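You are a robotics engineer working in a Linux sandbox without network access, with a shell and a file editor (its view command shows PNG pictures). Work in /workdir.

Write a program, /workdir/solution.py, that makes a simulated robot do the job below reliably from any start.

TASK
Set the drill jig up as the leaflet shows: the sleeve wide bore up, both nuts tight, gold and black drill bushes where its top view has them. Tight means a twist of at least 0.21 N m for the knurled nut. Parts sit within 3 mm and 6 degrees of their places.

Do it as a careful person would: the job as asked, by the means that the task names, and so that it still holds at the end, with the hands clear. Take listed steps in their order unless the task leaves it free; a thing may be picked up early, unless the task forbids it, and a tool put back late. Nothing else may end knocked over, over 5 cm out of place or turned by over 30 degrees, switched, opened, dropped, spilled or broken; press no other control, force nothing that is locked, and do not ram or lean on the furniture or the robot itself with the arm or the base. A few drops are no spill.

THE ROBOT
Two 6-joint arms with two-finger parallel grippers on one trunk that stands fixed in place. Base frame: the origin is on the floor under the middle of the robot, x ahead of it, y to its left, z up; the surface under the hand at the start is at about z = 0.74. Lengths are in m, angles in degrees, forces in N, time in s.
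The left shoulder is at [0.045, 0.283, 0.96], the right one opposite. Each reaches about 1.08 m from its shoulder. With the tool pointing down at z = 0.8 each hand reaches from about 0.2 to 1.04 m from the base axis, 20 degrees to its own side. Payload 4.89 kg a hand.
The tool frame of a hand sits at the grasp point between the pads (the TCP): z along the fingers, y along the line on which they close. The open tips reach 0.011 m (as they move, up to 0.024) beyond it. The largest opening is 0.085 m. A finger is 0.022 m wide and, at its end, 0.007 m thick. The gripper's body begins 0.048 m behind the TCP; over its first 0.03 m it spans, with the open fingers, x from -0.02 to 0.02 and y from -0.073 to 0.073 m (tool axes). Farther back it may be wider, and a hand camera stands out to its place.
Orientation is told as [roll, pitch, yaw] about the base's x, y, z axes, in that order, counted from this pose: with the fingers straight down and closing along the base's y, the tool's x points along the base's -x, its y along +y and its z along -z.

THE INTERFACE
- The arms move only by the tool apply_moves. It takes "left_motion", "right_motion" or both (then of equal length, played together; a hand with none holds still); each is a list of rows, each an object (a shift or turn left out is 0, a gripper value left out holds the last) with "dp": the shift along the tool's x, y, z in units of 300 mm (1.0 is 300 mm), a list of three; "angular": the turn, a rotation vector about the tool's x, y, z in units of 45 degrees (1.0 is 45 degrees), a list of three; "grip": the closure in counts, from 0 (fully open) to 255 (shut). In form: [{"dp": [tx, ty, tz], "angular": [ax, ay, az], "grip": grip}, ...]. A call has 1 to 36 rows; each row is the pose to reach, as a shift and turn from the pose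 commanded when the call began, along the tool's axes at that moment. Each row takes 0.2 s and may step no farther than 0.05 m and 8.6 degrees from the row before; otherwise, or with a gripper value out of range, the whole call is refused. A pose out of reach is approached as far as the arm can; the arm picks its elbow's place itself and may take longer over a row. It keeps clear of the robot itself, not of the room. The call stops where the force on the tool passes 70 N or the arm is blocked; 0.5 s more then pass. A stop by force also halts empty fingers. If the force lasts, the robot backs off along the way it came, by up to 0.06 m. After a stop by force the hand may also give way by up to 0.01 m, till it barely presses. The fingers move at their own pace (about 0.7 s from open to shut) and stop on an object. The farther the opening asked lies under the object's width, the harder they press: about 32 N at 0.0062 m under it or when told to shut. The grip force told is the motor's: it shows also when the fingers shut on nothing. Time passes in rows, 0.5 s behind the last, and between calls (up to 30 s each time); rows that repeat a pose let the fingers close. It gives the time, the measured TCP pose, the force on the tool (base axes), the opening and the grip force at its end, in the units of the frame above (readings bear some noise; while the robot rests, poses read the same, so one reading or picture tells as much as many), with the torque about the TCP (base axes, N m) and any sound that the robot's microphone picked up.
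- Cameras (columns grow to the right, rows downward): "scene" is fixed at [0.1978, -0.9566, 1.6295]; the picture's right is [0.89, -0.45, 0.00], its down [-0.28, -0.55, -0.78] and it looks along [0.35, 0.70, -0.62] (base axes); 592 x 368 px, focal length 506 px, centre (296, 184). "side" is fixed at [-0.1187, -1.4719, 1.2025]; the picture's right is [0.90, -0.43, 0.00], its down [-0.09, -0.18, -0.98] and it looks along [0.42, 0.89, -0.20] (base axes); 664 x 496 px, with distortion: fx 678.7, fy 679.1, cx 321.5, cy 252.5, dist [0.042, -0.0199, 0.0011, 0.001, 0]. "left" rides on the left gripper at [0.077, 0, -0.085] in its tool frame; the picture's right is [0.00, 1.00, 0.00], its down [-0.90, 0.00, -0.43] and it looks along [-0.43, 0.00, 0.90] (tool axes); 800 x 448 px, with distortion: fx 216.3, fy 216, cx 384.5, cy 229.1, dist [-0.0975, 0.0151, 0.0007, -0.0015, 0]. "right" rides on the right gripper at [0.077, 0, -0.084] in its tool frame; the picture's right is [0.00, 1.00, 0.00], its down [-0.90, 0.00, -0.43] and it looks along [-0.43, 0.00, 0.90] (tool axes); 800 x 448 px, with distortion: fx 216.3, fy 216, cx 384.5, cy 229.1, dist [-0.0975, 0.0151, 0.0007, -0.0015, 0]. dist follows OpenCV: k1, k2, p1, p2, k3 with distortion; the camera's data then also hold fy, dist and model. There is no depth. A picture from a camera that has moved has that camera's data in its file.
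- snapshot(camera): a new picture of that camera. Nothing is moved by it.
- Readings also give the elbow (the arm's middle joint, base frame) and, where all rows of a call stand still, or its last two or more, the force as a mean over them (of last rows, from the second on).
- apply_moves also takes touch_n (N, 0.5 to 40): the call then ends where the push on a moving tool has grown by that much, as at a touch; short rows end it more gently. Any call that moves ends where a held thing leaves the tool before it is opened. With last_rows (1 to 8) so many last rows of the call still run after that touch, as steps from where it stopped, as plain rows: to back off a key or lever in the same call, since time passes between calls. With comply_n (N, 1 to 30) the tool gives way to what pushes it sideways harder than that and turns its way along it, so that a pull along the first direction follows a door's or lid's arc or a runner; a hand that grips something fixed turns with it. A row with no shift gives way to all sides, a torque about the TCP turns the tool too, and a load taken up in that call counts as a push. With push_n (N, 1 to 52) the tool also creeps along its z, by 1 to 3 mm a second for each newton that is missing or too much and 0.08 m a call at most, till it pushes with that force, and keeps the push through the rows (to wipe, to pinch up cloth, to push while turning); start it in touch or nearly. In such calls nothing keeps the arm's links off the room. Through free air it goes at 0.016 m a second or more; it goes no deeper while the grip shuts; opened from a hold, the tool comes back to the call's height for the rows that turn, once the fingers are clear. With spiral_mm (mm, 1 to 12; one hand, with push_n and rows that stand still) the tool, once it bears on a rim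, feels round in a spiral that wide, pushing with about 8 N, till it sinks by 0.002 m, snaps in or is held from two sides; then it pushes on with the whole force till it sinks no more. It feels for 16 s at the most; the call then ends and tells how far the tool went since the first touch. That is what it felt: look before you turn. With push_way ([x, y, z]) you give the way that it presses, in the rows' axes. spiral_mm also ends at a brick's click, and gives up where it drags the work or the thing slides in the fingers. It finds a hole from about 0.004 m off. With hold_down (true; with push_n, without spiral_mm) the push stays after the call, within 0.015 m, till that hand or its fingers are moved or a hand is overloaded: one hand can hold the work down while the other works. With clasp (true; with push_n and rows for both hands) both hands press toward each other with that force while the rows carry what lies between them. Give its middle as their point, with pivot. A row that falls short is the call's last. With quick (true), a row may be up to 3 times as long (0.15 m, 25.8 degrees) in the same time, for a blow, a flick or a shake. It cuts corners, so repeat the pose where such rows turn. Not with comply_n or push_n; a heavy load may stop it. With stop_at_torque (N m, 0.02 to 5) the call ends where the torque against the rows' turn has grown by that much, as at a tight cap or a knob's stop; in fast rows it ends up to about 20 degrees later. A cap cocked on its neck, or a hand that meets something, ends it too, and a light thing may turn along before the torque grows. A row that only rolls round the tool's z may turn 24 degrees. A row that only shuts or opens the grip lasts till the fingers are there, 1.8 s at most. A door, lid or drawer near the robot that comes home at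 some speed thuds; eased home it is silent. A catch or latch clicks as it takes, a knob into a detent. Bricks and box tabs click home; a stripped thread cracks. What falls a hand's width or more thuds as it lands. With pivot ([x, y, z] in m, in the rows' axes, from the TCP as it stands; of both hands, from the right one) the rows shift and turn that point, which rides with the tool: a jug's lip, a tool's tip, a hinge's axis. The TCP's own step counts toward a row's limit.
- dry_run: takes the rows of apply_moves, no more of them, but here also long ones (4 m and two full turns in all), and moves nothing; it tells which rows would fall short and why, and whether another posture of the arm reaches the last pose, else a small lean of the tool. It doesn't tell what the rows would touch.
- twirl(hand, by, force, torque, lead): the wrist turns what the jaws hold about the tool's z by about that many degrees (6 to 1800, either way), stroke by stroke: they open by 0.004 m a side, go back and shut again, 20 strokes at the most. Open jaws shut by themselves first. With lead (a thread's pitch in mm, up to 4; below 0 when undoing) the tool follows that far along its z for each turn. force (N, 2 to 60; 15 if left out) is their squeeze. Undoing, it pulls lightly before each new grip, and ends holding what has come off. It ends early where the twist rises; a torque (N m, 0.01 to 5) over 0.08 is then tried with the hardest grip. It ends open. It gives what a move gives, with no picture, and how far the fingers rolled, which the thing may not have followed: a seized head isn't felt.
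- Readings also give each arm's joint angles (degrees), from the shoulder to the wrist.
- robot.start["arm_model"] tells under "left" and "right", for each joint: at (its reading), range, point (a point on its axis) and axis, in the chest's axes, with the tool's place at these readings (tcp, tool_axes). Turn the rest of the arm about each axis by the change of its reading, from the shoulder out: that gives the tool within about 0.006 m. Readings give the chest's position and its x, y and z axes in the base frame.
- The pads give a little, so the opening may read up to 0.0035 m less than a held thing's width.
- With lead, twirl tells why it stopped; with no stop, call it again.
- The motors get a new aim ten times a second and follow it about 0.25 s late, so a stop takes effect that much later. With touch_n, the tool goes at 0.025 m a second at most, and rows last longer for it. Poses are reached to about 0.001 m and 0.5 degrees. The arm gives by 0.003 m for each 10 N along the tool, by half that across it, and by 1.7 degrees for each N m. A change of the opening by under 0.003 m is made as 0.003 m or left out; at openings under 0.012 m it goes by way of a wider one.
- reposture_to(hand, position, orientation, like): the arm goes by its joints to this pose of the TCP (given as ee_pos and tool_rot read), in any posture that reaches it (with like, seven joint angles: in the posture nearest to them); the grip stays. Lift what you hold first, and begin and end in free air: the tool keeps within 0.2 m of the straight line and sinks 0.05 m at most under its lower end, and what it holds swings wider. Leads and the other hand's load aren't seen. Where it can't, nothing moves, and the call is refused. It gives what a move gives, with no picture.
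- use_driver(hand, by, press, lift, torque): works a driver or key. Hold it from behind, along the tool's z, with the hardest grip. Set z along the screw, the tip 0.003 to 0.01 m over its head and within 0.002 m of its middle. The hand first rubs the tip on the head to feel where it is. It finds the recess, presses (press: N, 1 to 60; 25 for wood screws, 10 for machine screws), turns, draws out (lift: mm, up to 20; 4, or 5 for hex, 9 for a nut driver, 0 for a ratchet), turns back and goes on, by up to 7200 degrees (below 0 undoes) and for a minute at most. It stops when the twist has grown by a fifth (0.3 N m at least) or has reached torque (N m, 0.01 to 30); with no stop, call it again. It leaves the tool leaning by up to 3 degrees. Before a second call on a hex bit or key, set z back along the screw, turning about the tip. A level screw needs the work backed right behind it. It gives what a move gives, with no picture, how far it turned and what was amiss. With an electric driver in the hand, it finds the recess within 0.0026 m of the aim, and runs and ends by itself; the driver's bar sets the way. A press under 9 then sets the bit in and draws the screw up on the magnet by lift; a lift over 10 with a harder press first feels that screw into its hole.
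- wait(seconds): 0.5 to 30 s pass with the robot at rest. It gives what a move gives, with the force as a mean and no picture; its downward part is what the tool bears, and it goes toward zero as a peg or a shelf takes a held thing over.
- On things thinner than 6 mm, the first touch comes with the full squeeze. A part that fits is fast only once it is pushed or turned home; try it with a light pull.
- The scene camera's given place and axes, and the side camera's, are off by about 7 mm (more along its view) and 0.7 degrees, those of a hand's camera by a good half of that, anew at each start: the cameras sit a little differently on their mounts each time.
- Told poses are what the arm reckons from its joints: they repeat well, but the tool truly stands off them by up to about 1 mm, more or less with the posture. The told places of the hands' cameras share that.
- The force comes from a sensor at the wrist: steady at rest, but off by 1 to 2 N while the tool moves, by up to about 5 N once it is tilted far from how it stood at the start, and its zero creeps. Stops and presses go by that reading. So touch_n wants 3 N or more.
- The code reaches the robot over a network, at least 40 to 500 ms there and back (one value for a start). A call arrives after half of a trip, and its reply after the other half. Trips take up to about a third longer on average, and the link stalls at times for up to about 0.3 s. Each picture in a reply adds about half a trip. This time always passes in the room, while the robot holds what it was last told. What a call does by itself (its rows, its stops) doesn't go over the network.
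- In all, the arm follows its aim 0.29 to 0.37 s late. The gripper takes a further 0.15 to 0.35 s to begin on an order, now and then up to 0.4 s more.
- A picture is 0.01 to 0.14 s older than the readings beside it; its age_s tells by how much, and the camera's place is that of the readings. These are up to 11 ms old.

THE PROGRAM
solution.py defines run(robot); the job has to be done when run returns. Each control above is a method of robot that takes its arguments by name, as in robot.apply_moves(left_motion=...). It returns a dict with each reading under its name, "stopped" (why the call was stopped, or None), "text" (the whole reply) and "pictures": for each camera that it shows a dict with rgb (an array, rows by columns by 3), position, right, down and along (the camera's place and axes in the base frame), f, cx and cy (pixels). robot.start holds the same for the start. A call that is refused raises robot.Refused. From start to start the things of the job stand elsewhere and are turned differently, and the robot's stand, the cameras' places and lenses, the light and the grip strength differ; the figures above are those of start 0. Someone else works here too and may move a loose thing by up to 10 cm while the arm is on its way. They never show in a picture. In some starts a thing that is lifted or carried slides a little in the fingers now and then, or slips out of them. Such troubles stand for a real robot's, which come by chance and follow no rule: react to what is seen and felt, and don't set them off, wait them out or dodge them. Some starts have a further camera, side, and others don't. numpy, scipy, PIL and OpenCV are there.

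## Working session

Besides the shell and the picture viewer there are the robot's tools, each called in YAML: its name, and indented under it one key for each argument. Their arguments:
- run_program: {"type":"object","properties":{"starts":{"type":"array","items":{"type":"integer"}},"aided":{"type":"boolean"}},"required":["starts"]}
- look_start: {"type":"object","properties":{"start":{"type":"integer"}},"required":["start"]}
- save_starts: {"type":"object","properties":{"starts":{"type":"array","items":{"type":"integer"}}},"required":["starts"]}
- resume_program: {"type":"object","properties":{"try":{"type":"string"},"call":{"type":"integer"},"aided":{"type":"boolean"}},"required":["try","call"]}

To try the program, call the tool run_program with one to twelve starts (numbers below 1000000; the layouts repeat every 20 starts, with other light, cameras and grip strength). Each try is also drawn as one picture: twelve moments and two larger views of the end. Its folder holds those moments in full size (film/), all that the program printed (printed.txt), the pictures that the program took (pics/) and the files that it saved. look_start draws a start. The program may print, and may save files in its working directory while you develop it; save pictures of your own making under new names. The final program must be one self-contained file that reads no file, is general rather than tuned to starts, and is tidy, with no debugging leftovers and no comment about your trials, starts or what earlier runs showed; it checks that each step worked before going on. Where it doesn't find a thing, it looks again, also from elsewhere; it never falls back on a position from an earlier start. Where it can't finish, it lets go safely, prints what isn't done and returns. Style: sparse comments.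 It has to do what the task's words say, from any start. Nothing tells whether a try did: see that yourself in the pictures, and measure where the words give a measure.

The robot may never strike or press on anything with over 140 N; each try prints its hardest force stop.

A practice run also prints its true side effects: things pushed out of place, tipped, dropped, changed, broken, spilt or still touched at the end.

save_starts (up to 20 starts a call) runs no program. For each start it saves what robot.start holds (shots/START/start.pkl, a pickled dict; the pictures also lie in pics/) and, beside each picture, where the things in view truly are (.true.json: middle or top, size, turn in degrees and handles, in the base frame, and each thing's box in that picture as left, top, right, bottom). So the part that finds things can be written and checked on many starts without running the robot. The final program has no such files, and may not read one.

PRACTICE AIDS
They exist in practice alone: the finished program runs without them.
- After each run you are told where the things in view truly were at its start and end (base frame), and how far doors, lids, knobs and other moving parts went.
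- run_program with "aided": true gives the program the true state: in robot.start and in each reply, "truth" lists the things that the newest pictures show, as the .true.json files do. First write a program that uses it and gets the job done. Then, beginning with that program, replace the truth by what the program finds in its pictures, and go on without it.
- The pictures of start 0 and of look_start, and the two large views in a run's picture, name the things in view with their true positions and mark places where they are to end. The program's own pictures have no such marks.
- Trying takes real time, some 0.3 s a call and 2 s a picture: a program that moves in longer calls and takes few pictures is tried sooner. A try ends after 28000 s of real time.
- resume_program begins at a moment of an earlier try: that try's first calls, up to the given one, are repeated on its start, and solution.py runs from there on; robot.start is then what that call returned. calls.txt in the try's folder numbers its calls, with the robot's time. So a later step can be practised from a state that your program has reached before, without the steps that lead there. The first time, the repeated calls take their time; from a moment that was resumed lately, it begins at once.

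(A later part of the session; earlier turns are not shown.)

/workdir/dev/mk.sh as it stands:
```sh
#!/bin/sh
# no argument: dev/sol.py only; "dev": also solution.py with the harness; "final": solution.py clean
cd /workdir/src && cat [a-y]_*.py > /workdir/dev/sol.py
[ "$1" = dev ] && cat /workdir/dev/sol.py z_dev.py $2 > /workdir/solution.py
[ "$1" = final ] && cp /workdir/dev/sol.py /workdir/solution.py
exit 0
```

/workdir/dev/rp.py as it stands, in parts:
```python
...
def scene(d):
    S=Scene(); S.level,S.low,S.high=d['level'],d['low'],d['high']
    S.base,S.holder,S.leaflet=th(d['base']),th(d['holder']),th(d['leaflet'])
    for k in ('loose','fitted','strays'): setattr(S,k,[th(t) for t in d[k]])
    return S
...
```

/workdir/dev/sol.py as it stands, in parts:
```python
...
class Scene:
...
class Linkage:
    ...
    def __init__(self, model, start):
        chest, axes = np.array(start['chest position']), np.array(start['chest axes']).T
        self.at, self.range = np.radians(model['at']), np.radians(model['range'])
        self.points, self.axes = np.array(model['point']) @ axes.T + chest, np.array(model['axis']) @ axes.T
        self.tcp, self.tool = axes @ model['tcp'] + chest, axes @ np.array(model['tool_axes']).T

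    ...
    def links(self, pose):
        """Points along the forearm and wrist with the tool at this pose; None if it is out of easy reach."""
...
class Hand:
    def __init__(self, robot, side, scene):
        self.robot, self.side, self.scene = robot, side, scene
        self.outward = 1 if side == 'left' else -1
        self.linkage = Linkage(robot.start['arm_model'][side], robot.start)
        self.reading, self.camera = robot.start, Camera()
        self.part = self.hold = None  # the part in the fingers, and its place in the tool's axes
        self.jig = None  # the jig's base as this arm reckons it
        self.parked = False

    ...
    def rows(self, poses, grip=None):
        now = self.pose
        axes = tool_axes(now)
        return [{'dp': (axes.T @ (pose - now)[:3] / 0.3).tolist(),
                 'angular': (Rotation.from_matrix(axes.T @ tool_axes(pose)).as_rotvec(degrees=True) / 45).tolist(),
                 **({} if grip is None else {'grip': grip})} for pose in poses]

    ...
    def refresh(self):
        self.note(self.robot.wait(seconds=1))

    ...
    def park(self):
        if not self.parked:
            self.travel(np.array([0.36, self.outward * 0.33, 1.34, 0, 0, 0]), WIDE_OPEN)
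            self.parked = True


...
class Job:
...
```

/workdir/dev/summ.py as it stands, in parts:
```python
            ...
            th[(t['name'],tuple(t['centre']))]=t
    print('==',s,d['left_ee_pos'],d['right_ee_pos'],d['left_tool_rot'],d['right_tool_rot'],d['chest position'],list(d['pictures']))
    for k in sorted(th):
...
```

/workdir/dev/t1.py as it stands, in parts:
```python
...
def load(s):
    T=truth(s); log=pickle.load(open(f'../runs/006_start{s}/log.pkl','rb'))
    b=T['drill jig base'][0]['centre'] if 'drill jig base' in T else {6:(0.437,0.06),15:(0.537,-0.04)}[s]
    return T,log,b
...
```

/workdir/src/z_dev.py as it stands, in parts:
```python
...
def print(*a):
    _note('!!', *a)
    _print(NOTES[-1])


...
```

View /workdir/dev/m.png

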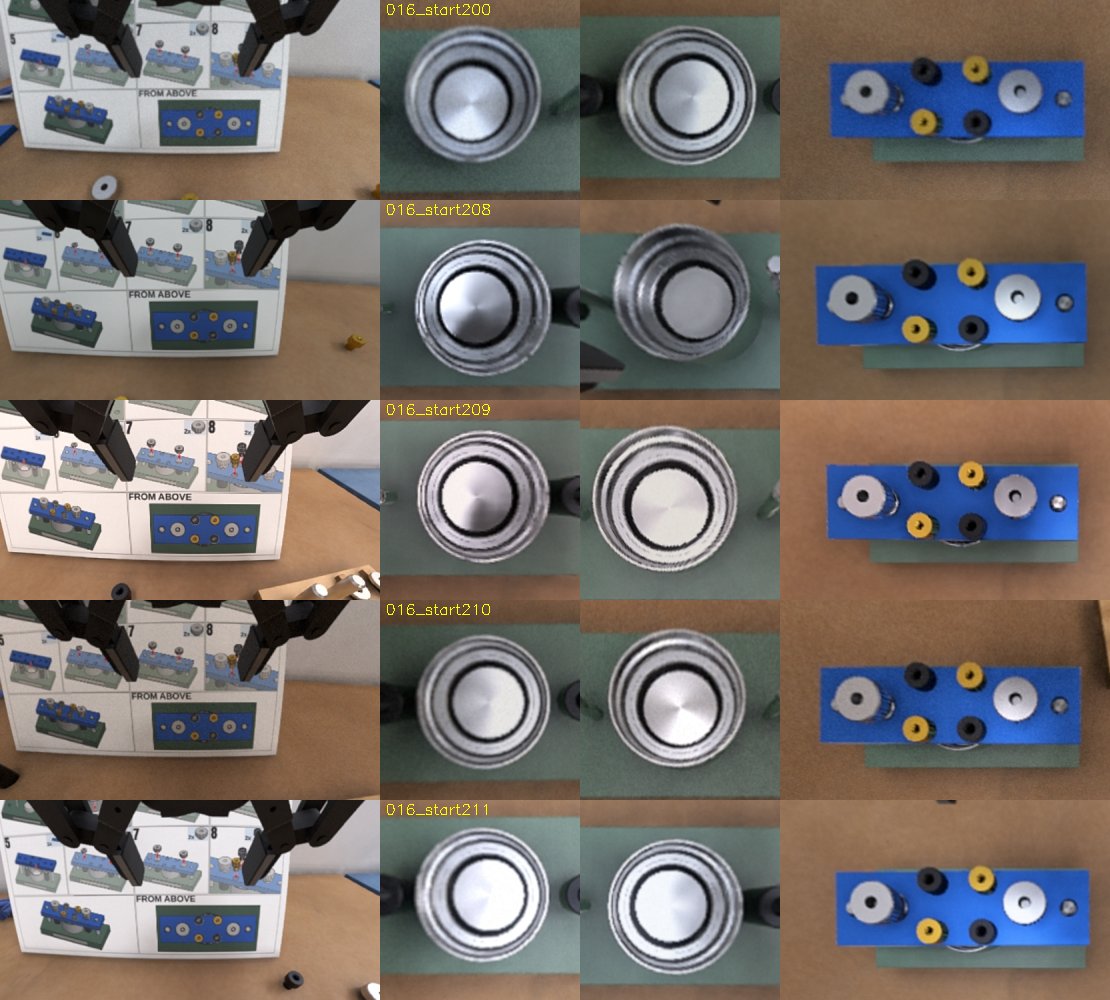

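run_program:
  starts: [202,204,215,217,218]

```text
start 202: the program ran to its end; ended at 1410 s after 493 calls; force stops 0; side effects: none; picture: runs/017_start202/film.png
truly, at the start (base frame, m): undrilled steel sleeve middle [0.341, 0.293, 0.757], turned 110.0 degrees; jig plate middle [0.573, 0.369, 0.747], turned 153.0 degrees; guide pillar middle [0.504, -0.203, 0.779], turned -123.0 degrees; spacer middle [0.451, 0.168, 0.757], turned -40.0 degrees; thick washer middle [0.461, -0.272, 0.77], turned -123.0 degrees; guide pillar middle [0.483, -0.236, 0.779], turned -123.0 degrees; spacer middle [0.33, 0.096, 0.757], turned 88.0 degrees; thick washer middle [0.439, -0.306, 0.77], turned -123.0 degrees; drill bush middle [0.647, -0.077, 0.753], turned -139.0 degrees; drill bush middle [0.678, -0.262, 0.753], turned 136.0 degrees; drill bush middle [0.649, 0.008, 0.753], turned -49.0 degrees; drill bush middle [0.357, -0.05, 0.753], turned 32.0 degrees; knurled nut middle [0.382, -0.003, 0.75], turned 168.0 degrees; knurled nut middle [0.355, -0.421, 0.75], turned -146.0 degrees; jig parts holder middle [0.453, -0.241, 0.754], turned -123.0 degrees; leaflet middle [0.804, 0.012, 0.873], turned -94.0 degrees
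truly, at the end (base frame, m): undrilled steel sleeve middle [0.487, 0.011, 0.781], turned 109.0 degrees; jig plate middle [0.487, 0.01, 0.806], turned 90.0 degrees; guide pillar middle [0.487, -0.073, 0.782], turned -123.0 degrees; spacer middle [0.486, 0.062, 0.781], turned -69.0 degrees; thick washer middle [0.486, -0.042, 0.815], turned -169.0 degrees; guide pillar middle [0.487, 0.093, 0.782], turned -123.0 degrees; spacer middle [0.487, -0.043, 0.781], turned 57.0 degrees; thick washer middle [0.487, 0.062, 0.815], turned -169.0 degrees; drill bush middle [0.468, 0.029, 0.812], turned -139.0 degrees; drill bush middle [0.506, -0.009, 0.812], turned 136.0 degrees; drill bush middle [0.506, 0.029, 0.812], turned -94.0 degrees; drill bush middle [0.468, -0.009, 0.812], turned 32.0 degrees; knurled nut middle [0.487, -0.042, 0.826], turned -8.0 degrees; knurled nut middle [0.487, 0.062, 0.826], turned 42.0 degrees
The nut took a twist of 0.34 N m.
Trying again: the nut slipped from the fingers.
The nut took a twist of 0.37 N m.
The nut took a twist of 0.37 N m.
Trying again: the black bush slipped from the fingers.

start 204: the program ran to its end; ended at 1415 s after 495 calls; force stops 0; side effects: none; picture: runs/017_start204/film.png
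truly, at the start (base frame, m): undrilled steel sleeve middle [0.531, 0.068, 0.757], turned 15.0 degrees; jig plate middle [0.61, 0.307, 0.747], turned 152.0 degrees; guide pillar middle [0.706, -0.23, 0.779], turned -89.0 degrees; spacer middle [0.5, 0.16, 0.757], turned -54.0 degrees; thick washer middle [0.709, -0.312, 0.77], turned -89.0 degrees; guide pillar middle [0.707, -0.27, 0.779], turned -89.0 degrees; spacer middle [0.789, 0.094, 0.757], turned 42.0 degrees; thick washer middle [0.71, -0.352, 0.77], turned -89.0 degrees; drill bush middle [0.788, -0.32, 0.753], turned 101.0 degrees; drill bush middle [0.588, -0.328, 0.753], turned 116.0 degrees; drill bush middle [0.715, -0.407, 0.753], turned -72.0 degrees; drill bush middle [0.544, -0.026, 0.753], turned 81.0 degrees; knurled nut middle [0.825, -0.025, 0.75], turned -67.0 degrees; knurled nut middle [0.787, -0.393, 0.75], turned 30.0 degrees; jig parts holder middle [0.685, -0.291, 0.754], turned -89.0 degrees; drill jig base middle [0.687, -0.04, 0.784], turned -90.0 degrees
truly, at the end (base frame, m): undrilled steel sleeve middle [0.687, -0.04, 0.781], turned 15.0 degrees; jig plate middle [0.687, -0.041, 0.806], turned 90.0 degrees; guide pillar middle [0.687, -0.123, 0.782], turned -88.0 degrees; spacer middle [0.687, 0.012, 0.781], turned -84.0 degrees; thick washer middle [0.687, -0.092, 0.815], turned -164.0 degrees; guide pillar middle [0.687, 0.043, 0.782], turned -79.0 degrees; spacer middle [0.686, -0.092, 0.781], turned 6.0 degrees; thick washer middle [0.687, 0.011, 0.815], turned -164.0 degrees; drill bush middle [0.706, -0.06, 0.812], turned 101.0 degrees; drill bush middle [0.668, -0.021, 0.812], turned 127.0 degrees; drill bush middle [0.706, -0.022, 0.812], turned -72.0 degrees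; drill bush middle [0.668, -0.06, 0.812], turned 81.0 degrees; knurled nut middle [0.687, -0.092, 0.826], turned 140.0 degrees; knurled nut middle [0.687, 0.012, 0.826], turned 10.0 degrees
Trying again: the spacer is no longer where it was.
The nut took a twist of 0.30 N m.
The nut took a twist of 0.30 N m.
The nut took a twist of 0.30 N m.
Trying again: the gold bush slipped from the fingers.

start 215: the program ran to its end; ended at 1399 s after 516 calls; force stops 0; side effects: none; picture: runs/017_start215/film.png
truly, at the start (base frame, m): undrilled steel sleeve middle [0.331, 0.274, 0.757], turned 127.0 degrees; jig plate middle [0.54, 0.204, 0.747], turned 58.0 degrees; guide pillar middle [0.614, -0.279, 0.779], turned -86.0 degrees; spacer middle [0.417, 0.122, 0.757], turned -134.0 degrees; thick washer middle [0.621, -0.361, 0.77], turned -86.0 degrees; guide pillar middle [0.617, -0.319, 0.779], turned -86.0 degrees; spacer middle [0.347, -0.002, 0.757], turned 105.0 degrees; thick washer middle [0.624, -0.401, 0.77], turned -86.0 degrees; drill bush middle [0.509, -0.257, 0.75], turned 61.0 degrees; drill bush middle [0.488, -0.242, 0.753], turned -70.0 degrees; drill bush middle [0.677, -0.273, 0.753], turned 71.0 degrees; drill bush middle [0.409, -0.066, 0.753], turned 78.0 degrees; knurled nut middle [0.408, 0.023, 0.75], turned 34.0 degrees; knurled nut middle [0.382, -0.375, 0.75], turned -148.0 degrees; jig parts holder middle [0.596, -0.341, 0.754], turned -86.0 degrees; leaflet middle [0.828, -0.064, 0.873], turned -86.0 degrees
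truly, at the end (base frame, m): undrilled steel sleeve middle [0.537, -0.04, 0.781], turned 128.0 degrees; jig plate middle [0.538, -0.04, 0.806], turned 90.0 degrees; guide pillar middle [0.537, -0.123, 0.782], turned -87.0 degrees; spacer middle [0.537, 0.013, 0.781], turned -99.0 degrees; thick washer middle [0.537, -0.093, 0.815], turned -156.0 degrees; guide pillar middle [0.537, 0.043, 0.782], turned -92.0 degrees; spacer middle [0.537, -0.092, 0.781], turned 135.0 degrees; thick washer middle [0.538, 0.012, 0.815], turned -10.0 degrees; drill bush middle [0.557, -0.059, 0.812], turned -28.0 degrees; drill bush middle [0.519, -0.021, 0.812], turned 35.0 degrees; drill bush middle [0.556, -0.022, 0.812], turned 41.0 degrees; drill bush middle [0.519, -0.059, 0.812], turned 78.0 degrees; knurled nut middle [0.537, -0.092, 0.826], turned 5.0 degrees; knurled nut middle [0.537, 0.012, 0.826], turned -169.0 degrees
Trying again: the pillar slipped from the fingers.
Trying again: the spacer is no longer where it was.
The nut took a twist of 0.30 N m.
The nut took a twist of 0.31 N m.
The nut took a twist of 0.30 N m.

start 217: the program ran to its end; ended at 1128 s after 421 calls; force stops 0; side effects: none; picture: runs/017_start217/film.png
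truly, at the start (base frame, m): undrilled steel sleeve middle [0.564, 0.27, 0.757], turned 149.0 degrees; jig plate middle [0.808, 0.307, 0.747], turned -19.0 degrees; guide pillar middle [0.686, -0.182, 0.779], turned -85.0 degrees; spacer middle [0.579, 0.393, 0.757], turned 141.0 degrees; thick washer middle [0.695, -0.263, 0.77], turned -85.0 degrees; guide pillar middle [0.69, -0.222, 0.779], turned -85.0 degrees; spacer middle [0.643, 0.344, 0.757], turned 179.0 degrees; thick washer middle [0.698, -0.303, 0.77], turned -85.0 degrees; drill bush middle [0.594, -0.14, 0.749], turned 41.0 degrees; drill bush middle [0.663, -0.4, 0.753], turned -79.0 degrees; drill bush middle [0.789, 0.047, 0.753], turned 107.0 degrees; drill bush middle [0.778, -0.016, 0.753], turned -61.0 degrees; knurled nut middle [0.574, -0.337, 0.75], turned 144.0 degrees; knurled nut middle [0.545, -0.005, 0.75], turned -137.0 degrees; jig parts holder middle [0.669, -0.244, 0.754], turned -85.0 degrees; drill jig base middle [0.687, 0.01, 0.784], turned -90.0 degrees
truly, at the end (base frame, m): undrilled steel sleeve middle [0.686, 0.01, 0.781], turned 149.0 degrees; jig plate middle [0.686, 0.009, 0.806], turned -90.0 degrees; guide pillar middle [0.687, -0.073, 0.782], turned -85.0 degrees; spacer middle [0.687, 0.062, 0.781], turned 112.0 degrees; thick washer middle [0.686, -0.042, 0.815], turned -158.0 degrees; guide pillar middle [0.686, 0.093, 0.782], turned -84.0 degrees; spacer middle [0.686, -0.043, 0.781], turned 149.0 degrees; thick washer middle [0.687, 0.061, 0.815], turned -158.0 degrees; drill bush middle [0.667, 0.029, 0.812], turned 80.0 degrees; drill bush middle [0.706, -0.009, 0.812], turned -78.0 degrees; drill bush middle [0.705, 0.028, 0.812], turned 77.0 degrees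; drill bush middle [0.667, -0.01, 0.812], turned -92.0 degrees; knurled nut middle [0.687, 0.062, 0.826], turned 124.0 degrees; knurled nut middle [0.687, -0.042, 0.826], turned -161.0 degrees
The nut took a twist of 0.34 N m.
The nut took a twist of 0.35 N m.
The nut took a twist of 0.39 N m.

start 218: the program ran to its end; ended at 1170 s after 409 calls; force stops 0; side effects: none; picture: runs/017_start218/film.png
truly, at the start (base frame, m): undrilled steel sleeve middle [0.547, 0.452, 0.757], turned 23.0 degrees; jig plate middle [0.798, 0.472, 0.747], turned 2.0 degrees; guide pillar middle [0.734, -0.087, 0.779], turned -92.0 degrees; spacer middle [0.612, 0.28, 0.757], turned -124.0 degrees; thick washer middle [0.733, -0.169, 0.77], turned -92.0 degrees; guide pillar middle [0.733, -0.127, 0.779], turned -92.0 degrees; spacer middle [0.659, 0.306, 0.757], turned -155.0 degrees; thick washer middle [0.732, -0.209, 0.77], turned -92.0 degrees; drill bush middle [0.795, -0.171, 0.753], turned 51.0 degrees; drill bush middle [0.8, 0.078, 0.753], turned -76.0 degrees; drill bush middle [0.849, -0.012, 0.753], turned 4.0 degrees; drill bush middle [0.799, -0.015, 0.753], turned -135.0 degrees; knurled nut middle [0.524, 0.115, 0.75], turned -135.0 degrees; knurled nut middle [0.78, -0.292, 0.75], turned 111.0 degrees; drill jig base middle [0.687, 0.11, 0.784], turned -90.0 degrees; jig parts holder middle [0.71, -0.146, 0.754], turned -92.0 degrees
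truly, at the end (base frame, m): undrilled steel sleeve middle [0.687, 0.11, 0.781], turned 23.0 degrees; jig plate middle [0.686, 0.11, 0.806], turned 90.0 degrees; guide pillar middle [0.687, 0.027, 0.782], turned -92.0 degrees; spacer middle [0.687, 0.058, 0.781], turned -95.0 degrees; thick washer middle [0.687, 0.057, 0.815], turned -18.0 degrees; guide pillar middle [0.687, 0.193, 0.782], turned -92.0 degrees; spacer middle [0.687, 0.163, 0.781], turned -125.0 degrees; thick washer middle [0.688, 0.162, 0.815], turned -18.0 degrees; drill bush middle [0.705, 0.091, 0.812], turned 67.0 degrees; drill bush middle [0.667, 0.129, 0.812], turned -77.0 degrees; drill bush middle [0.705, 0.129, 0.812], turned -11.0 degrees; drill bush middle [0.667, 0.091, 0.812], turned -149.0 degrees; knurled nut middle [0.687, 0.058, 0.826], turned -159.0 degrees; knurled nut middle [0.687, 0.162, 0.826], turned 94.0 degrees
The nut took a twist of 0.33 N m.
The nut took a twist of 0.34 N m.
The nut took a twist of 0.38 N m.
```

```bash
cd /workdir/dev; python3 chk.py 017_start202,0.487,0.01 017_start204,0.687,-0.04 017_start215,0.537,-0.04 017_start217,0.687,0.01 017_start218,0.687,0.11
```

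```text
(no output)
```

View /workdir/dev/m.png

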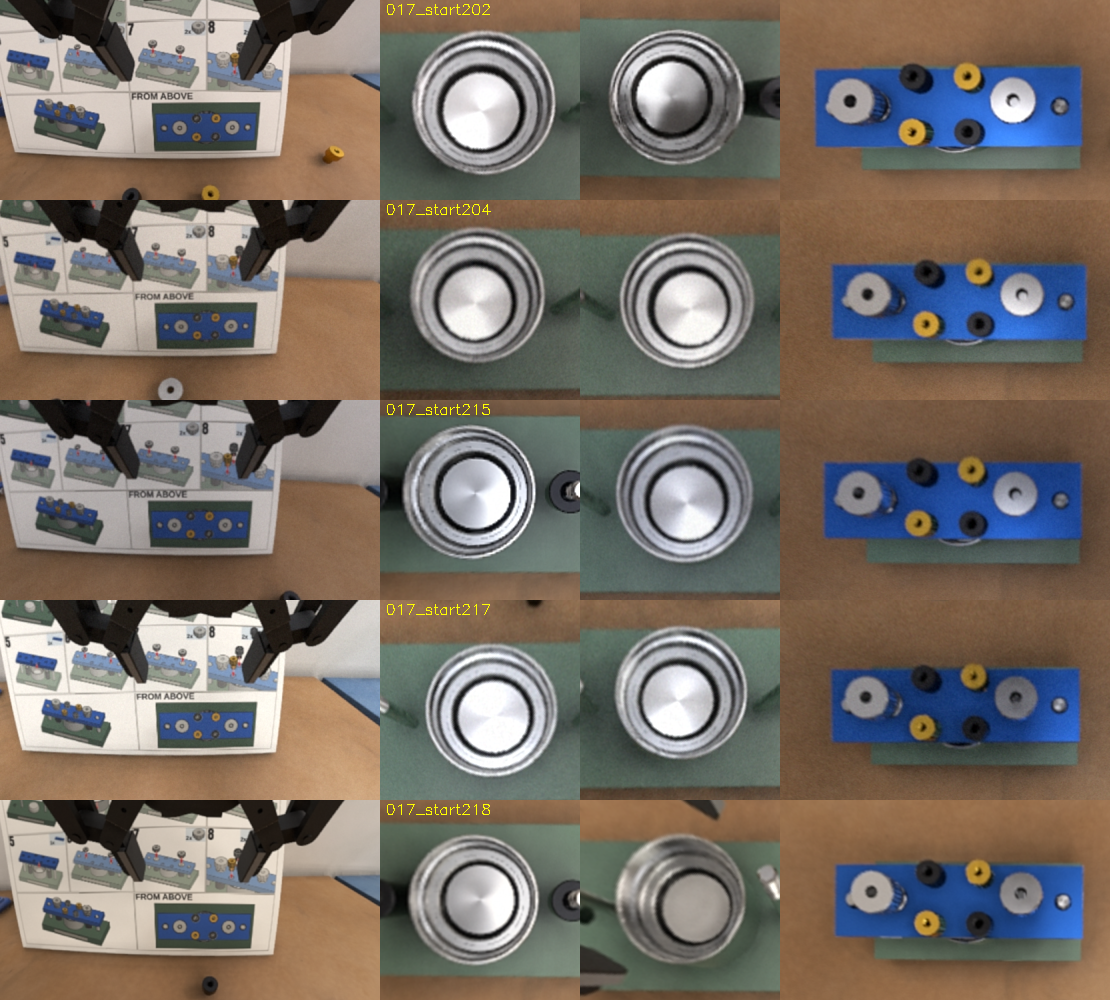

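run_program:
  starts: [301,303,305,306,307]

```text
start 301: the program ran to its end; ended at 1199 s after 397 calls; force stops 0; side effects: none; picture: runs/018_start301/film.png
truly, at the start (base frame, m): undrilled steel sleeve middle [0.476, 0.022, 0.757], turned -42.0 degrees; jig plate middle [0.701, 0.199, 0.747], turned -49.0 degrees; guide pillar middle [0.701, -0.204, 0.779], turned -91.0 degrees; spacer middle [0.578, 0.322, 0.757], turned -174.0 degrees; thick washer middle [0.7, -0.286, 0.77], turned -91.0 degrees; guide pillar middle [0.7, -0.244, 0.779], turned -91.0 degrees; spacer middle [0.517, 0.202, 0.757], turned 82.0 degrees; thick washer middle [0.7, -0.326, 0.77], turned -91.0 degrees; drill bush middle [0.641, -0.379, 0.753], turned -105.0 degrees; drill bush middle [0.475, -0.354, 0.753], turned 162.0 degrees; drill bush middle [0.856, -0.24, 0.753], turned -60.0 degrees; drill bush middle [0.664, -0.47, 0.753], turned -174.0 degrees; knurled nut middle [0.541, -0.343, 0.75], turned 150.0 degrees; knurled nut middle [0.825, -0.458, 0.75], turned -166.0 degrees; jig parts holder middle [0.677, -0.264, 0.754], turned -91.0 degrees; drill jig base middle [0.637, -0.04, 0.784], turned -90.0 degrees
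truly, at the end (base frame, m): undrilled steel sleeve middle [0.637, -0.039, 0.781], turned -41.0 degrees; jig plate middle [0.637, -0.04, 0.806], turned -90.0 degrees; guide pillar middle [0.637, -0.123, 0.782], turned -91.0 degrees; spacer middle [0.637, 0.012, 0.781], turned 156.0 degrees; thick washer middle [0.637, -0.092, 0.815], turned -166.0 degrees; guide pillar middle [0.637, 0.043, 0.782], turned -91.0 degrees; spacer middle [0.638, -0.092, 0.781], turned 52.0 degrees; thick washer middle [0.637, 0.013, 0.815], turned -16.0 degrees; drill bush middle [0.618, -0.021, 0.812], turned -105.0 degrees; drill bush middle [0.656, -0.059, 0.812], turned 162.0 degrees; drill bush middle [0.618, -0.059, 0.812], turned -119.0 degrees; drill bush middle [0.656, -0.021, 0.812], turned 171.0 degrees; knurled nut middle [0.637, -0.092, 0.826], turned 123.0 degrees; knurled nut middle [0.637, 0.012, 0.826], turned 32.0 degrees
The nut took a twist of 0.36 N m.
The nut took a twist of 0.32 N m.
The nut took a twist of 0.41 N m.

start 303: the program ran to its end; ended at 1291 s after 482 calls; force stops 0; side effects: none; picture: runs/018_start303/film.png
truly, at the start (base frame, m): undrilled steel sleeve middle [0.477, 0.191, 0.757], turned 163.0 degrees; jig plate middle [0.58, 0.365, 0.747], turned -56.0 degrees; guide pillar middle [0.554, -0.22, 0.779], turned -97.0 degrees; spacer middle [0.633, -0.048, 0.757], turned -31.0 degrees; thick washer middle [0.545, -0.301, 0.77], turned -97.0 degrees; guide pillar middle [0.549, -0.259, 0.779], turned -97.0 degrees; spacer middle [0.329, 0.235, 0.757], turned -150.0 degrees; thick washer middle [0.54, -0.341, 0.77], turned -97.0 degrees; drill bush middle [0.588, -0.033, 0.753], turned 86.0 degrees;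 drill bush middle [0.429, -0.196, 0.753], turned 61.0 degrees; drill bush middle [0.403, -0.244, 0.753], turned 156.0 degrees; drill bush middle [0.452, -0.138, 0.753], turned -40.0 degrees; knurled nut middle [0.303, 0.085, 0.75], turned 100.0 degrees; knurled nut middle [0.414, -0.396, 0.75], turned -98.0 degrees; jig parts holder middle [0.524, -0.277, 0.754], turned -97.0 degrees; drill jig base middle [0.487, 0.01, 0.784], turned -90.0 degrees
truly, at the end (base frame, m): undrilled steel sleeve middle [0.487, 0.01, 0.781], turned 163.0 degrees; jig plate middle [0.487, 0.01, 0.806], turned -90.0 degrees; guide pillar middle [0.487, -0.073, 0.782], turned -97.0 degrees; spacer middle [0.487, -0.042, 0.781], turned -76.0 degrees; thick washer middle [0.488, -0.043, 0.815], turned -23.0 degrees; guide pillar middle [0.487, 0.093, 0.782], turned -125.0 degrees; spacer middle [0.486, 0.062, 0.781], turned 180.0 degrees; thick washer middle [0.487, 0.061, 0.815], turned -156.0 degrees; drill bush middle [0.468, 0.029, 0.812], turned 101.0 degrees; drill bush middle [0.506, -0.009, 0.812], turned 60.0 degrees; drill bush middle [0.506, 0.029, 0.812], turned 141.0 degrees; drill bush middle [0.468, -0.009, 0.812], turned -24.0 degrees; knurled nut middle [0.487, -0.042, 0.826], turned 73.0 degrees; knurled nut middle [0.487, 0.062, 0.826], turned -122.0 degrees
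Trying again: the pillar slipped from the fingers.
Trying again: the pillar is not in its seat.
The nut took a twist of 0.34 N m.
Trying again: the nut is no longer where it was.
The nut took a twist of 0.34 N m.
The nut took a twist of 0.36 N m.

start 305: the program ran to its end; ended at 1032 s after 394 calls; force stops 0; side effects: none; picture: runs/018_start305/film.png
truly, at the start (base frame, m): undrilled steel sleeve middle [0.497, 0.166, 0.757], turned 19.0 degrees; jig plate middle [0.605, 0.256, 0.747], turned -97.0 degrees; guide pillar middle [0.695, -0.15, 0.779], turned -64.0 degrees; spacer middle [0.527, 0.084, 0.757], turned 160.0 degrees; thick washer middle [0.731, -0.224, 0.77], turned -64.0 degrees; guide pillar middle [0.712, -0.186, 0.779], turned -64.0 degrees; spacer middle [0.534, 0.253, 0.757], turned -49.0 degrees; thick washer middle [0.749, -0.26, 0.77], turned -64.0 degrees; drill bush middle [0.469, -0.084, 0.753], turned -84.0 degrees; drill bush middle [0.592, -0.124, 0.753], turned -174.0 degrees; drill bush middle [0.516, -0.34, 0.753], turned 38.0 degrees; drill bush middle [0.537, -0.075, 0.753], turned -109.0 degrees; knurled nut middle [0.535, -0.15, 0.75], turned 104.0 degrees; knurled nut middle [0.547, -0.238, 0.75], turned 61.0 degrees; jig parts holder middle [0.701, -0.214, 0.754], turned -64.0 degrees; drill jig base middle [0.637, 0.01, 0.784], turned -90.0 degrees
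truly, at the end (base frame, m): undrilled steel sleeve middle [0.637, 0.011, 0.781], turned 19.0 degrees; jig plate middle [0.637, 0.011, 0.806], turned -90.0 degrees; guide pillar middle [0.637, -0.073, 0.782], turned -64.0 degrees; spacer middle [0.637, -0.042, 0.781], turned 129.0 degrees; thick washer middle [0.637, -0.042, 0.815], turned -21.0 degrees; guide pillar middle [0.637, 0.093, 0.782], turned -64.0 degrees; spacer middle [0.637, 0.062, 0.781], turned -95.0 degrees; thick washer middle [0.638, 0.062, 0.815], turned -21.0 degrees; drill bush middle [0.656, -0.008, 0.812], turned -85.0 degrees; drill bush middle [0.618, 0.03, 0.812], turned -174.0 degrees; drill bush middle [0.656, 0.03, 0.812], turned 24.0 degrees; drill bush middle [0.618, -0.008, 0.812], turned -139.0 degrees; knurled nut middle [0.637, -0.042, 0.826], turned 78.0 degrees; knurled nut middle [0.637, 0.062, 0.826], turned 42.0 degrees
The nut took a twist of 0.40 N m.
The nut took a twist of 0.38 N m.
The nut took a twist of 0.35 N m.

start 306: the program ran to its end; ended at 1985 s after 828 calls; force stops 0; side effects: none; picture: runs/018_start306/film.png
truly, at the start (base frame, m): undrilled steel sleeve middle [0.305, 0.216, 0.757], turned -83.0 degrees; jig plate middle [0.473, 0.458, 0.747], turned 34.0 degrees; guide pillar middle [0.537, -0.092, 0.779], turned -76.0 degrees; spacer middle [0.529, 0.207, 0.757], turned 82.0 degrees; thick washer middle [0.557, -0.172, 0.77], turned -76.0 degrees; guide pillar middle [0.546, -0.131, 0.779], turned -76.0 degrees; spacer middle [0.288, 0.11, 0.757], turned 71.0 degrees; thick washer middle [0.567, -0.211, 0.77], turned -76.0 degrees; drill bush middle [0.336, -0.064, 0.753], turned 143.0 degrees; drill bush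 middle [0.537, -0.025, 0.753], turned 5.0 degrees; drill bush middle [0.536, 0.07, 0.753], turned 129.0 degrees; drill bush middle [0.282, 0.024, 0.753], turned 81.0 degrees; knurled nut middle [0.399, -0.214, 0.75], turned -69.0 degrees; knurled nut middle [0.341, -0.176, 0.75], turned -87.0 degrees; jig parts holder middle [0.529, -0.156, 0.754], turned -76.0 degrees; leaflet middle [0.724, -0.019, 0.873], turned -87.0 degrees
truly, at the end (base frame, m): undrilled steel sleeve middle [0.437, 0.06, 0.781], turned -83.0 degrees; jig plate middle [0.437, 0.06, 0.806], turned 90.0 degrees; guide pillar middle [0.437, -0.023, 0.782], turned -70.0 degrees; spacer middle [0.437, 0.112, 0.781], turned 53.0 degrees; thick washer middle [0.436, 0.008, 0.815], turned -30.0 degrees; guide pillar middle [0.437, 0.143, 0.782], turned -76.0 degrees; thick washer middle [0.437, 0.113, 0.815], turned -20.0 degrees; drill bush middle [0.456, 0.041, 0.812], turned 143.0 degrees; drill bush middle [0.418, 0.079, 0.812], turned 34.0 degrees; drill bush middle [0.418, 0.041, 0.812], turned 99.0 degrees; drill bush middle [0.456, 0.078, 0.812], turned -166.0 degrees; knurled nut middle [0.437, 0.112, 0.826], turned -87.0 degrees; knurled nut middle [0.437, 0.008, 0.826], turned -113.0 degrees
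Trying again: the pillar slipped from the fingers.
Trying again: the plate slipped from the fingers.
Trying again: the plate is no longer where it was.
The nut took a twist of 0.35 N m.
The nut took a twist of 0.34 N m.
The nut took a twist of 0.34 N m.
Trying again: the black bush slipped from the fingers.
Trying again: the left arm did not get there: out of reach.
Also: the left arm did not get there: out of reach.
Also: the left arm did not get there: out of reach.
Also: the left arm did not get there: out of reach.
Trying again: the fingers did not close on the black bush.
Also: the left arm did not get there: out of reach.
Also: the left arm did not get there: out of reach.
Also: the left arm did not get there: out of reach.
Trying again: the black bush slipped from the fingers.
Trying again: the fingers did not close on the black bush.
Trying again: a finger met something beside the black bush.
Trying again: there is no room for a close look.
Trying again: the black bush is no longer where it was.
Trying again: there is no room for a close look.
Trying again: a finger met something beside the black bush.
Trying again: the black bush is no longer where it was.
Trying again: there is no room for a close look.
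Trying again: the left arm did not get there: out of reach.
Also: the left arm did not get there: out of reach.
Also: the left arm did not get there: out of reach.
Also: the left arm did not get there: out of reach.

start 307: the program ran to its end; ended at 1071 s after 392 calls; force stops 0; side effects: none; picture: runs/018_start307/film.png
truly, at the start (base frame, m): undrilled steel sleeve middle [0.655, 0.353, 0.757], turned -57.0 degrees; jig plate middle [0.548, 0.354, 0.747], turned -99.0 degrees; guide pillar middle [0.7, -0.274, 0.779], turned -109.0 degrees; spacer middle [0.738, 0.134, 0.757], turned -148.0 degrees; thick washer middle [0.674, -0.352, 0.77], turned -109.0 degrees; guide pillar middle [0.687, -0.312, 0.779], turned -109.0 degrees; spacer middle [0.501, -0.017, 0.757], turned -58.0 degrees; thick washer middle [0.661, -0.389, 0.77], turned -109.0 degrees; drill bush middle [0.535, -0.064, 0.753], turned 71.0 degrees; drill bush middle [0.829, 0.018, 0.753], turned -94.0 degrees; drill bush middle [0.502, -0.155, 0.753], turned 30.0 degrees; drill bush middle [0.89, -0.449, 0.753], turned -129.0 degrees; knurled nut middle [0.803, -0.341, 0.75], turned -73.0 degrees; knurled nut middle [0.788, -0.122, 0.75], turned -13.0 degrees; jig parts holder middle [0.659, -0.323, 0.754], turned -109.0 degrees; drill jig base middle [0.687, -0.04, 0.784], turned -90.0 degrees
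truly, at the end (base frame, m): undrilled steel sleeve middle [0.687, -0.04, 0.781], turned -57.0 degrees; jig plate middle [0.688, -0.04, 0.806], turned -91.0 degrees; guide pillar middle [0.687, -0.123, 0.782], turned -110.0 degrees; spacer middle [0.688, 0.012, 0.781], turned -178.0 degrees; thick washer middle [0.687, -0.092, 0.815], turned -171.0 degrees; guide pillar middle [0.688, 0.043, 0.782], turned -109.0 degrees; spacer middle [0.687, -0.092, 0.781], turned -89.0 degrees; thick washer middle [0.687, 0.012, 0.815], turned -176.0 degrees; drill bush middle [0.669, -0.021, 0.812], turned 72.0 degrees; drill bush middle [0.706, -0.059, 0.812], turned -94.0 degrees; drill bush middle [0.668, -0.059, 0.812], turned 29.0 degrees; drill bush middle [0.707, -0.021, 0.812], turned -145.0 degrees; knurled nut middle [0.687, 0.012, 0.826], turned -88.0 degrees; knurled nut middle [0.687, -0.092, 0.826], turned -41.0 degrees
The nut took a twist of 0.35 N m.
The nut took a twist of 0.32 N m.
The nut took a twist of 0.35 N m.
```

View /workdir/runs/018_start306/film.png

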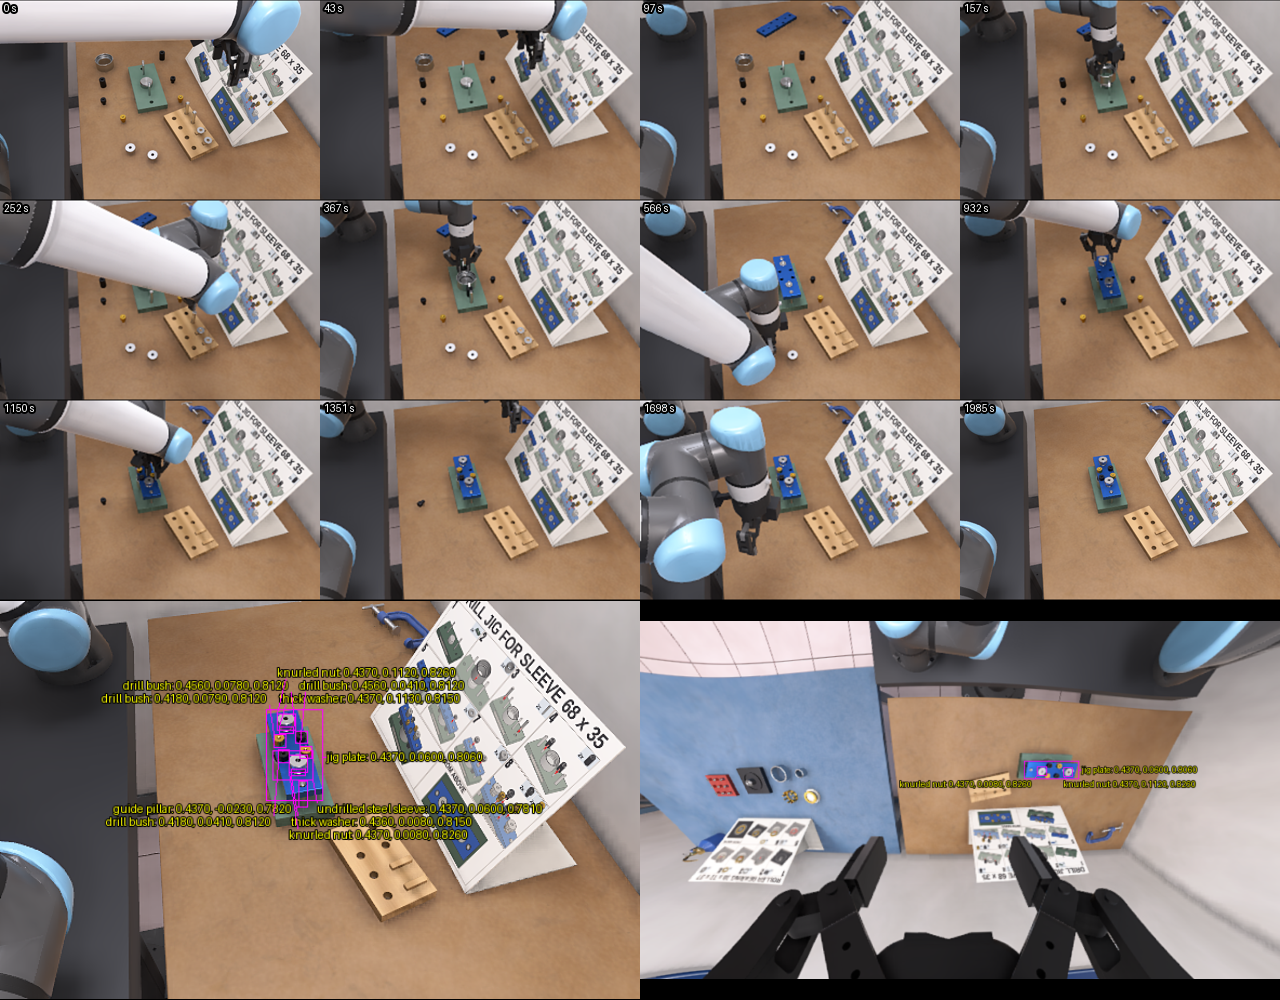

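```bash
cd /workdir/runs/018_start306; awk '{print}' calls.txt | sed -n '440,830p' | grep -v -E "apply_moves$|snapshot$" | cut -c1-140 | head -120; ls film
```

```text
468 1173.3 s wait
470 1177.8 s wait
488 1221.5 s wait
489 1223.2 s wait
492 1227.7 s wait
495 1231.6 s wait
529 1304.6 s wait
531 1309.1 s wait
533 1315.5 s wait
535 1318.3 s wait
571 1397.0 s wait
572 1398.7 s wait
588 1427.9 s wait
589 1429.6 s wait
626 1534.7 s wait
627 1536.4 s wait
632 1543.9 s wait
633 1545.5 s wait
643 1573.3 s wait
644 1575.0 s wait
648 1582.4 s wait
649 1584.1 s wait
669 1632.6 s wait
670 1634.3 s wait
682 1661.2 s wait
683 1662.9 s wait
707 1720.3 s wait
708 1722.0 s wait
747 1810.5 s wait
748 1812.2 s wait
751 1816.1 s wait
754 1820.0 s wait
825 1976.0 s wait
826 1977.7 s wait
00_0s.png
01_43s.png
02_97s.png
03_157s.png
04_252s.png
05_367s.png
06_566s.png
07_932s.png
08_1150s.png
09_1351s.png
10_1698s.png
11_1985s.png
```

```bash
cd /workdir; dev/mk.sh dev; python3 -c "import solution"
```

```text
(no output)
```

run_program:
  starts: [306]
  aided: true

```text
start 306: the program ran to its end; ended at 1323 s after 524 calls; force stops 0; side effects: none; picture: runs/019_start306/film.png
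truly, at the start (base frame, m): undrilled steel sleeve middle [0.305, 0.216, 0.757], turned -83.0 degrees; jig plate middle [0.473, 0.458, 0.747], turned 34.0 degrees; guide pillar middle [0.537, -0.092, 0.779], turned -76.0 degrees; spacer middle [0.529, 0.207, 0.757], turned 82.0 degrees; thick washer middle [0.557, -0.172, 0.77], turned -76.0 degrees; guide pillar middle [0.546, -0.131, 0.779], turned -76.0 degrees; spacer middle [0.288, 0.11, 0.757], turned 71.0 degrees; thick washer middle [0.567, -0.211, 0.77], turned -76.0 degrees; drill bush middle [0.336, -0.064, 0.753], turned 143.0 degrees; drill bush middle [0.537, -0.025, 0.753], turned 5.0 degrees; drill bush middle [0.536, 0.07, 0.753], turned 129.0 degrees; drill bush middle [0.282, 0.024, 0.753], turned 81.0 degrees; knurled nut middle [0.399, -0.214, 0.75], turned -69.0 degrees; knurled nut middle [0.341, -0.176, 0.75], turned -87.0 degrees; jig parts holder middle [0.529, -0.156, 0.754], turned -76.0 degrees; leaflet middle [0.724, -0.019, 0.873], turned -87.0 degrees
truly, at the end (base frame, m): undrilled steel sleeve middle [0.437, 0.06, 0.781], turned -83.0 degrees; jig plate middle [0.437, 0.061, 0.806], turned 90.0 degrees; guide pillar middle [0.437, -0.023, 0.782], turned -65.0 degrees; spacer middle [0.438, 0.112, 0.781], turned 53.0 degrees; thick washer middle [0.437, 0.009, 0.815], turned -17.0 degrees; guide pillar middle [0.437, 0.143, 0.782], turned -76.0 degrees; thick washer middle [0.437, 0.112, 0.815], turned -17.0 degrees; drill bush middle [0.418, 0.079, 0.812], turned 143.0 degrees; drill bush middle [0.456, 0.042, 0.812], turned -23.0 degrees; drill bush middle [0.419, 0.042, 0.812], turned 101.0 degrees; drill bush middle [0.456, 0.08, 0.812], turned 70.0 degrees; knurled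 nut middle [0.437, 0.112, 0.826], turned -90.0 degrees; knurled nut middle [0.437, 0.008, 0.826], turned 130.0 degrees
#91 204s !! Trying again: the pillar slipped from the fingers.
#170 354s !! Trying again: the spacer slipped from the fingers.
#283 723s !! The nut took a twist of 0.38 N m.
#322 943s !! The nut took a twist of 0.35 N m.
#344 978s !! The nut took a twist of 0.42 N m.
#384 1051s !! Trying again: the gold bush slipped from the fingers.
#490 1249s !! Trying again: the black bush slipped from the fingers.
#524 1323s end
```

```bash
cd /workdir; sed -n 478,496p runs/018_start306/calls.txt; cat > dev/probe.py <<'E'


def run(robot):
    import pickle
    print(robot.start['text'][:1100])
    class Rb:
        start = pickle.load(open('/workdir/runs/019_start306/log.pkl', 'rb'))['log'][0][2] if 0 else START
    h = Hand(Rb, 'left', Scene())
    h.robot, h.reading = robot, robot.start
    h.robot = type('R', (), {'start': START})
    for goal in ([0.28, 0.02, 0.77, 0, -50, 0], [0.28, 0.02, 0.77, 0, 50, 0], [0.5, 0.2, 0.8, 0, 0, 0]):
        r = robot.dry_run(left_motion=h.rows([np.array(goal, float)]))
        print(goal, {k: v for k, v in r.items() if k != 'pictures'})
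E
python3 - <<'E'
import pickle
s=pickle.load(open('/workdir/runs/019_start306/log.pkl','rb'))['log'][0][2]
s={k:v for k,v in s.items() if k in ('arm_model','chest position','chest axes','left_tool_rot','right_tool_rot')}
open('/workdir/dev/start306.py','w').write('\nSTART = '+repr(s)+'\n')
E
cat dev/sol.py dev/start306.py dev/probe.py > solution.py; python3 -c "import solution"
```

```text
478 1192.3 s snapshot
479 1206.4 s apply_moves
480 1206.6 s snapshot
481 1207.9 s apply_moves
482 1209.1 s apply_moves
483 1212.5 s apply_moves
484 1213.8 s apply_moves
485 1215.6 s apply_moves
486 1216.8 s apply_moves
487 1219.8 s apply_moves
488 1221.5 s wait
489 1223.2 s wait
490 1224.2 s apply_moves
491 1226.0 s apply_moves
492 1227.7 s wait
493 1228.7 s apply_moves
494 1229.9 s apply_moves
495 1231.6 s wait
496 1232.6 s apply_moves
```

resume_program:
  try: "018_start306"
  call: 487

```text
start 306: the program ran to its end; ended at 1220 s after 3 calls; force stops 0; side effects: dj bush3 is still touched; picture: runs/020_start306/film.png
truly, at the start (base frame, m): undrilled steel sleeve middle [0.305, 0.216, 0.757], turned -83.0 degrees; jig plate middle [0.473, 0.458, 0.747], turned 34.0 degrees; guide pillar middle [0.537, -0.092, 0.779], turned -76.0 degrees; spacer middle [0.529, 0.207, 0.757], turned 82.0 degrees; thick washer middle [0.557, -0.172, 0.77], turned -76.0 degrees; guide pillar middle [0.546, -0.131, 0.779], turned -76.0 degrees; spacer middle [0.288, 0.11, 0.757], turned 71.0 degrees; thick washer middle [0.567, -0.211, 0.77], turned -76.0 degrees; drill bush middle [0.336, -0.064, 0.753], turned 143.0 degrees; drill bush middle [0.537, -0.025, 0.753], turned 5.0 degrees; drill bush middle [0.536, 0.07, 0.753], turned 129.0 degrees; drill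 bush middle [0.282, 0.024, 0.753], turned 81.0 degrees; knurled nut middle [0.399, -0.214, 0.75], turned -69.0 degrees; knurled nut middle [0.341, -0.176, 0.75], turned -87.0 degrees; jig parts holder middle [0.529, -0.156, 0.754], turned -76.0 degrees; leaflet middle [0.724, -0.019, 0.873], turned -87.0 degrees
truly, at the end (base frame, m): undrilled steel sleeve middle [0.437, 0.06, 0.781], turned -83.0 degrees; jig plate middle [0.437, 0.06, 0.806], turned 90.0 degrees; guide pillar middle [0.437, -0.023, 0.782], turned -70.0 degrees; spacer middle [0.437, 0.112, 0.781], turned 53.0 degrees; thick washer middle [0.436, 0.008, 0.815], turned -30.0 degrees; guide pillar middle [0.437, 0.143, 0.782], turned -76.0 degrees; spacer middle [0.438, 0.008, 0.781], turned 41.0 degrees; thick washer middle [0.437, 0.113, 0.815], turned -20.0 degrees; drill bush middle [0.456, 0.041, 0.812], turned 143.0 degrees; drill bush middle [0.418, 0.079, 0.812], turned 34.0 degrees; drill bush middle [0.418, 0.041, 0.812], turned 99.0 degrees; drill bush middle [0.287, 0.139, 0.795], turned 83.0 degrees; knurled nut middle [0.437, 0.112, 0.826], turned -87.0 degrees; knurled nut middle [0.437, 0.008, 0.826], turned -113.0 degrees; drill jig base middle [0.437, 0.06, 0.784], turned -90.0 degrees; jig parts holder middle [0.529, -0.156, 0.754], turned -76.0 degrees
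t: 1219.8
left_ee_pos: [0.2696, 0.1347, 0.8138]
left_tool_rot: [-0.4, -49.9, 15.5]
left_force: [1.0, 0.8, 2.4]
left_torque: [-0.15, 0.34, -0.02]
left_width: 0.0189
left_grasp_force: 30.1
left_joint angles: [61.1, 28.4, 0.0, 150.4, 194.8, 138.0, 69.3]
left_elbow: [0.1509, 0.24, 1.334]
left hand out of reach, approached as far as the arm can: row 11 (row 11: the arm would meet the robot's body; short by 0.007 m and 0.0 degrees)
right_ee_pos: [0.3603, -0.33, 1.3396]
right_tool_rot: [0.0, 0.1, 0.1]
right_force: [0.3, 0.6, 0.4]
right_torque: [-0.13, 0.04, -0.02]
right_width: 0.0851
right_grasp_force: 0.0
right_joint angles: [-8.6, -19.2, 0.0, 75.0, 55.6, 90.1, -8.6]
right_elbow: [-0.0771, -0.3919, 1.361]
left joints allow a turn about the tool's z of: [0.0, 0.0]
chest position: [-0.0001, -0.0001, 0.96]
chest axes: [[1.0, 0.0, 0.0], [0.0, 1.0, 0.0], [0.0, 0.0, 1.0]]
[0.28, 0.02, 0.77, 0, -50, 0] {'stopped': None, 'text': "left hand would fall short: row 1 (row 1: the arm would meet the robot's body; short by 0.123 m and 15.0 degrees; no clear posture reaches the last pose from here; it does with the tool turned by [0.0, 30.0, 0.0] degrees about the base axes)", 'left hand would fall short': "row 1 (row 1: the arm would meet the robot's body; short by 0.123 m and 15.0 degrees; no clear posture reaches the last pose from here; it does with the tool turned by [0.0, 30.0, 0.0] degrees about the base axes)"}
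[0.28, 0.02, 0.77, 0, 50, 0] {'stopped': None, 'text': 'every row is in reach', 'every row is in reach': ''}
[0.5, 0.2, 0.8, 0, 0, 0] {'stopped': None, 'text': 'every row is in reach', 'every row is in reach': ''}
```

```bash
cd /workdir; cat > dev/probe.py <<'E'


def run(robot):
    import pickle
    job = Job(robot)
    job.scene.high[:] = 2, 2
    job.scene.low[:] = 0, -2
    for h in job.hands:
        h.park()
    rng, out = np.random.default_rng(0), []
    for h in job.hands:
        h.refresh()
        n = 0
        while n < 450:
            goal = np.array([rng.uniform(0.23, 0.48), h.outward * rng.uniform(-0.25, 0.5), rng.uniform(0.76, 0.9), 0,
                             rng.choice([0, 0, -20, 20, -40, 40, -50, 50]), rng.uniform(-165, 165)])
            if h.linkage.links(goal) is None:
                continue
            n += 1
            mid = np.r_[0.55, goal[1] * 0.5 + h.outward * 0.1, 0.95, 0, 0, 0]
            mid2 = np.r_[mid[:3], goal[3:]]
            poses = [mid, *np.linspace(mid, mid2, 4)[1:], *np.linspace(mid2, goal, 4)[1:]]
            try:
                r = robot.dry_run(**{h.side + '_motion': h.rows(poses)})
            except robot.Refused as e:
                r = {'text': 'REFUSED ' + str(e)}
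            out.append((h.side, goal, r['text']))
    pickle.dump(out, open('dry.pkl', 'wb'))
    print(sum('every row' in o[2] for o in out), len(out))
E
cat dev/sol.py dev/probe.py > solution.py; python3 -c "import solution"
```

```text
(no output)
```

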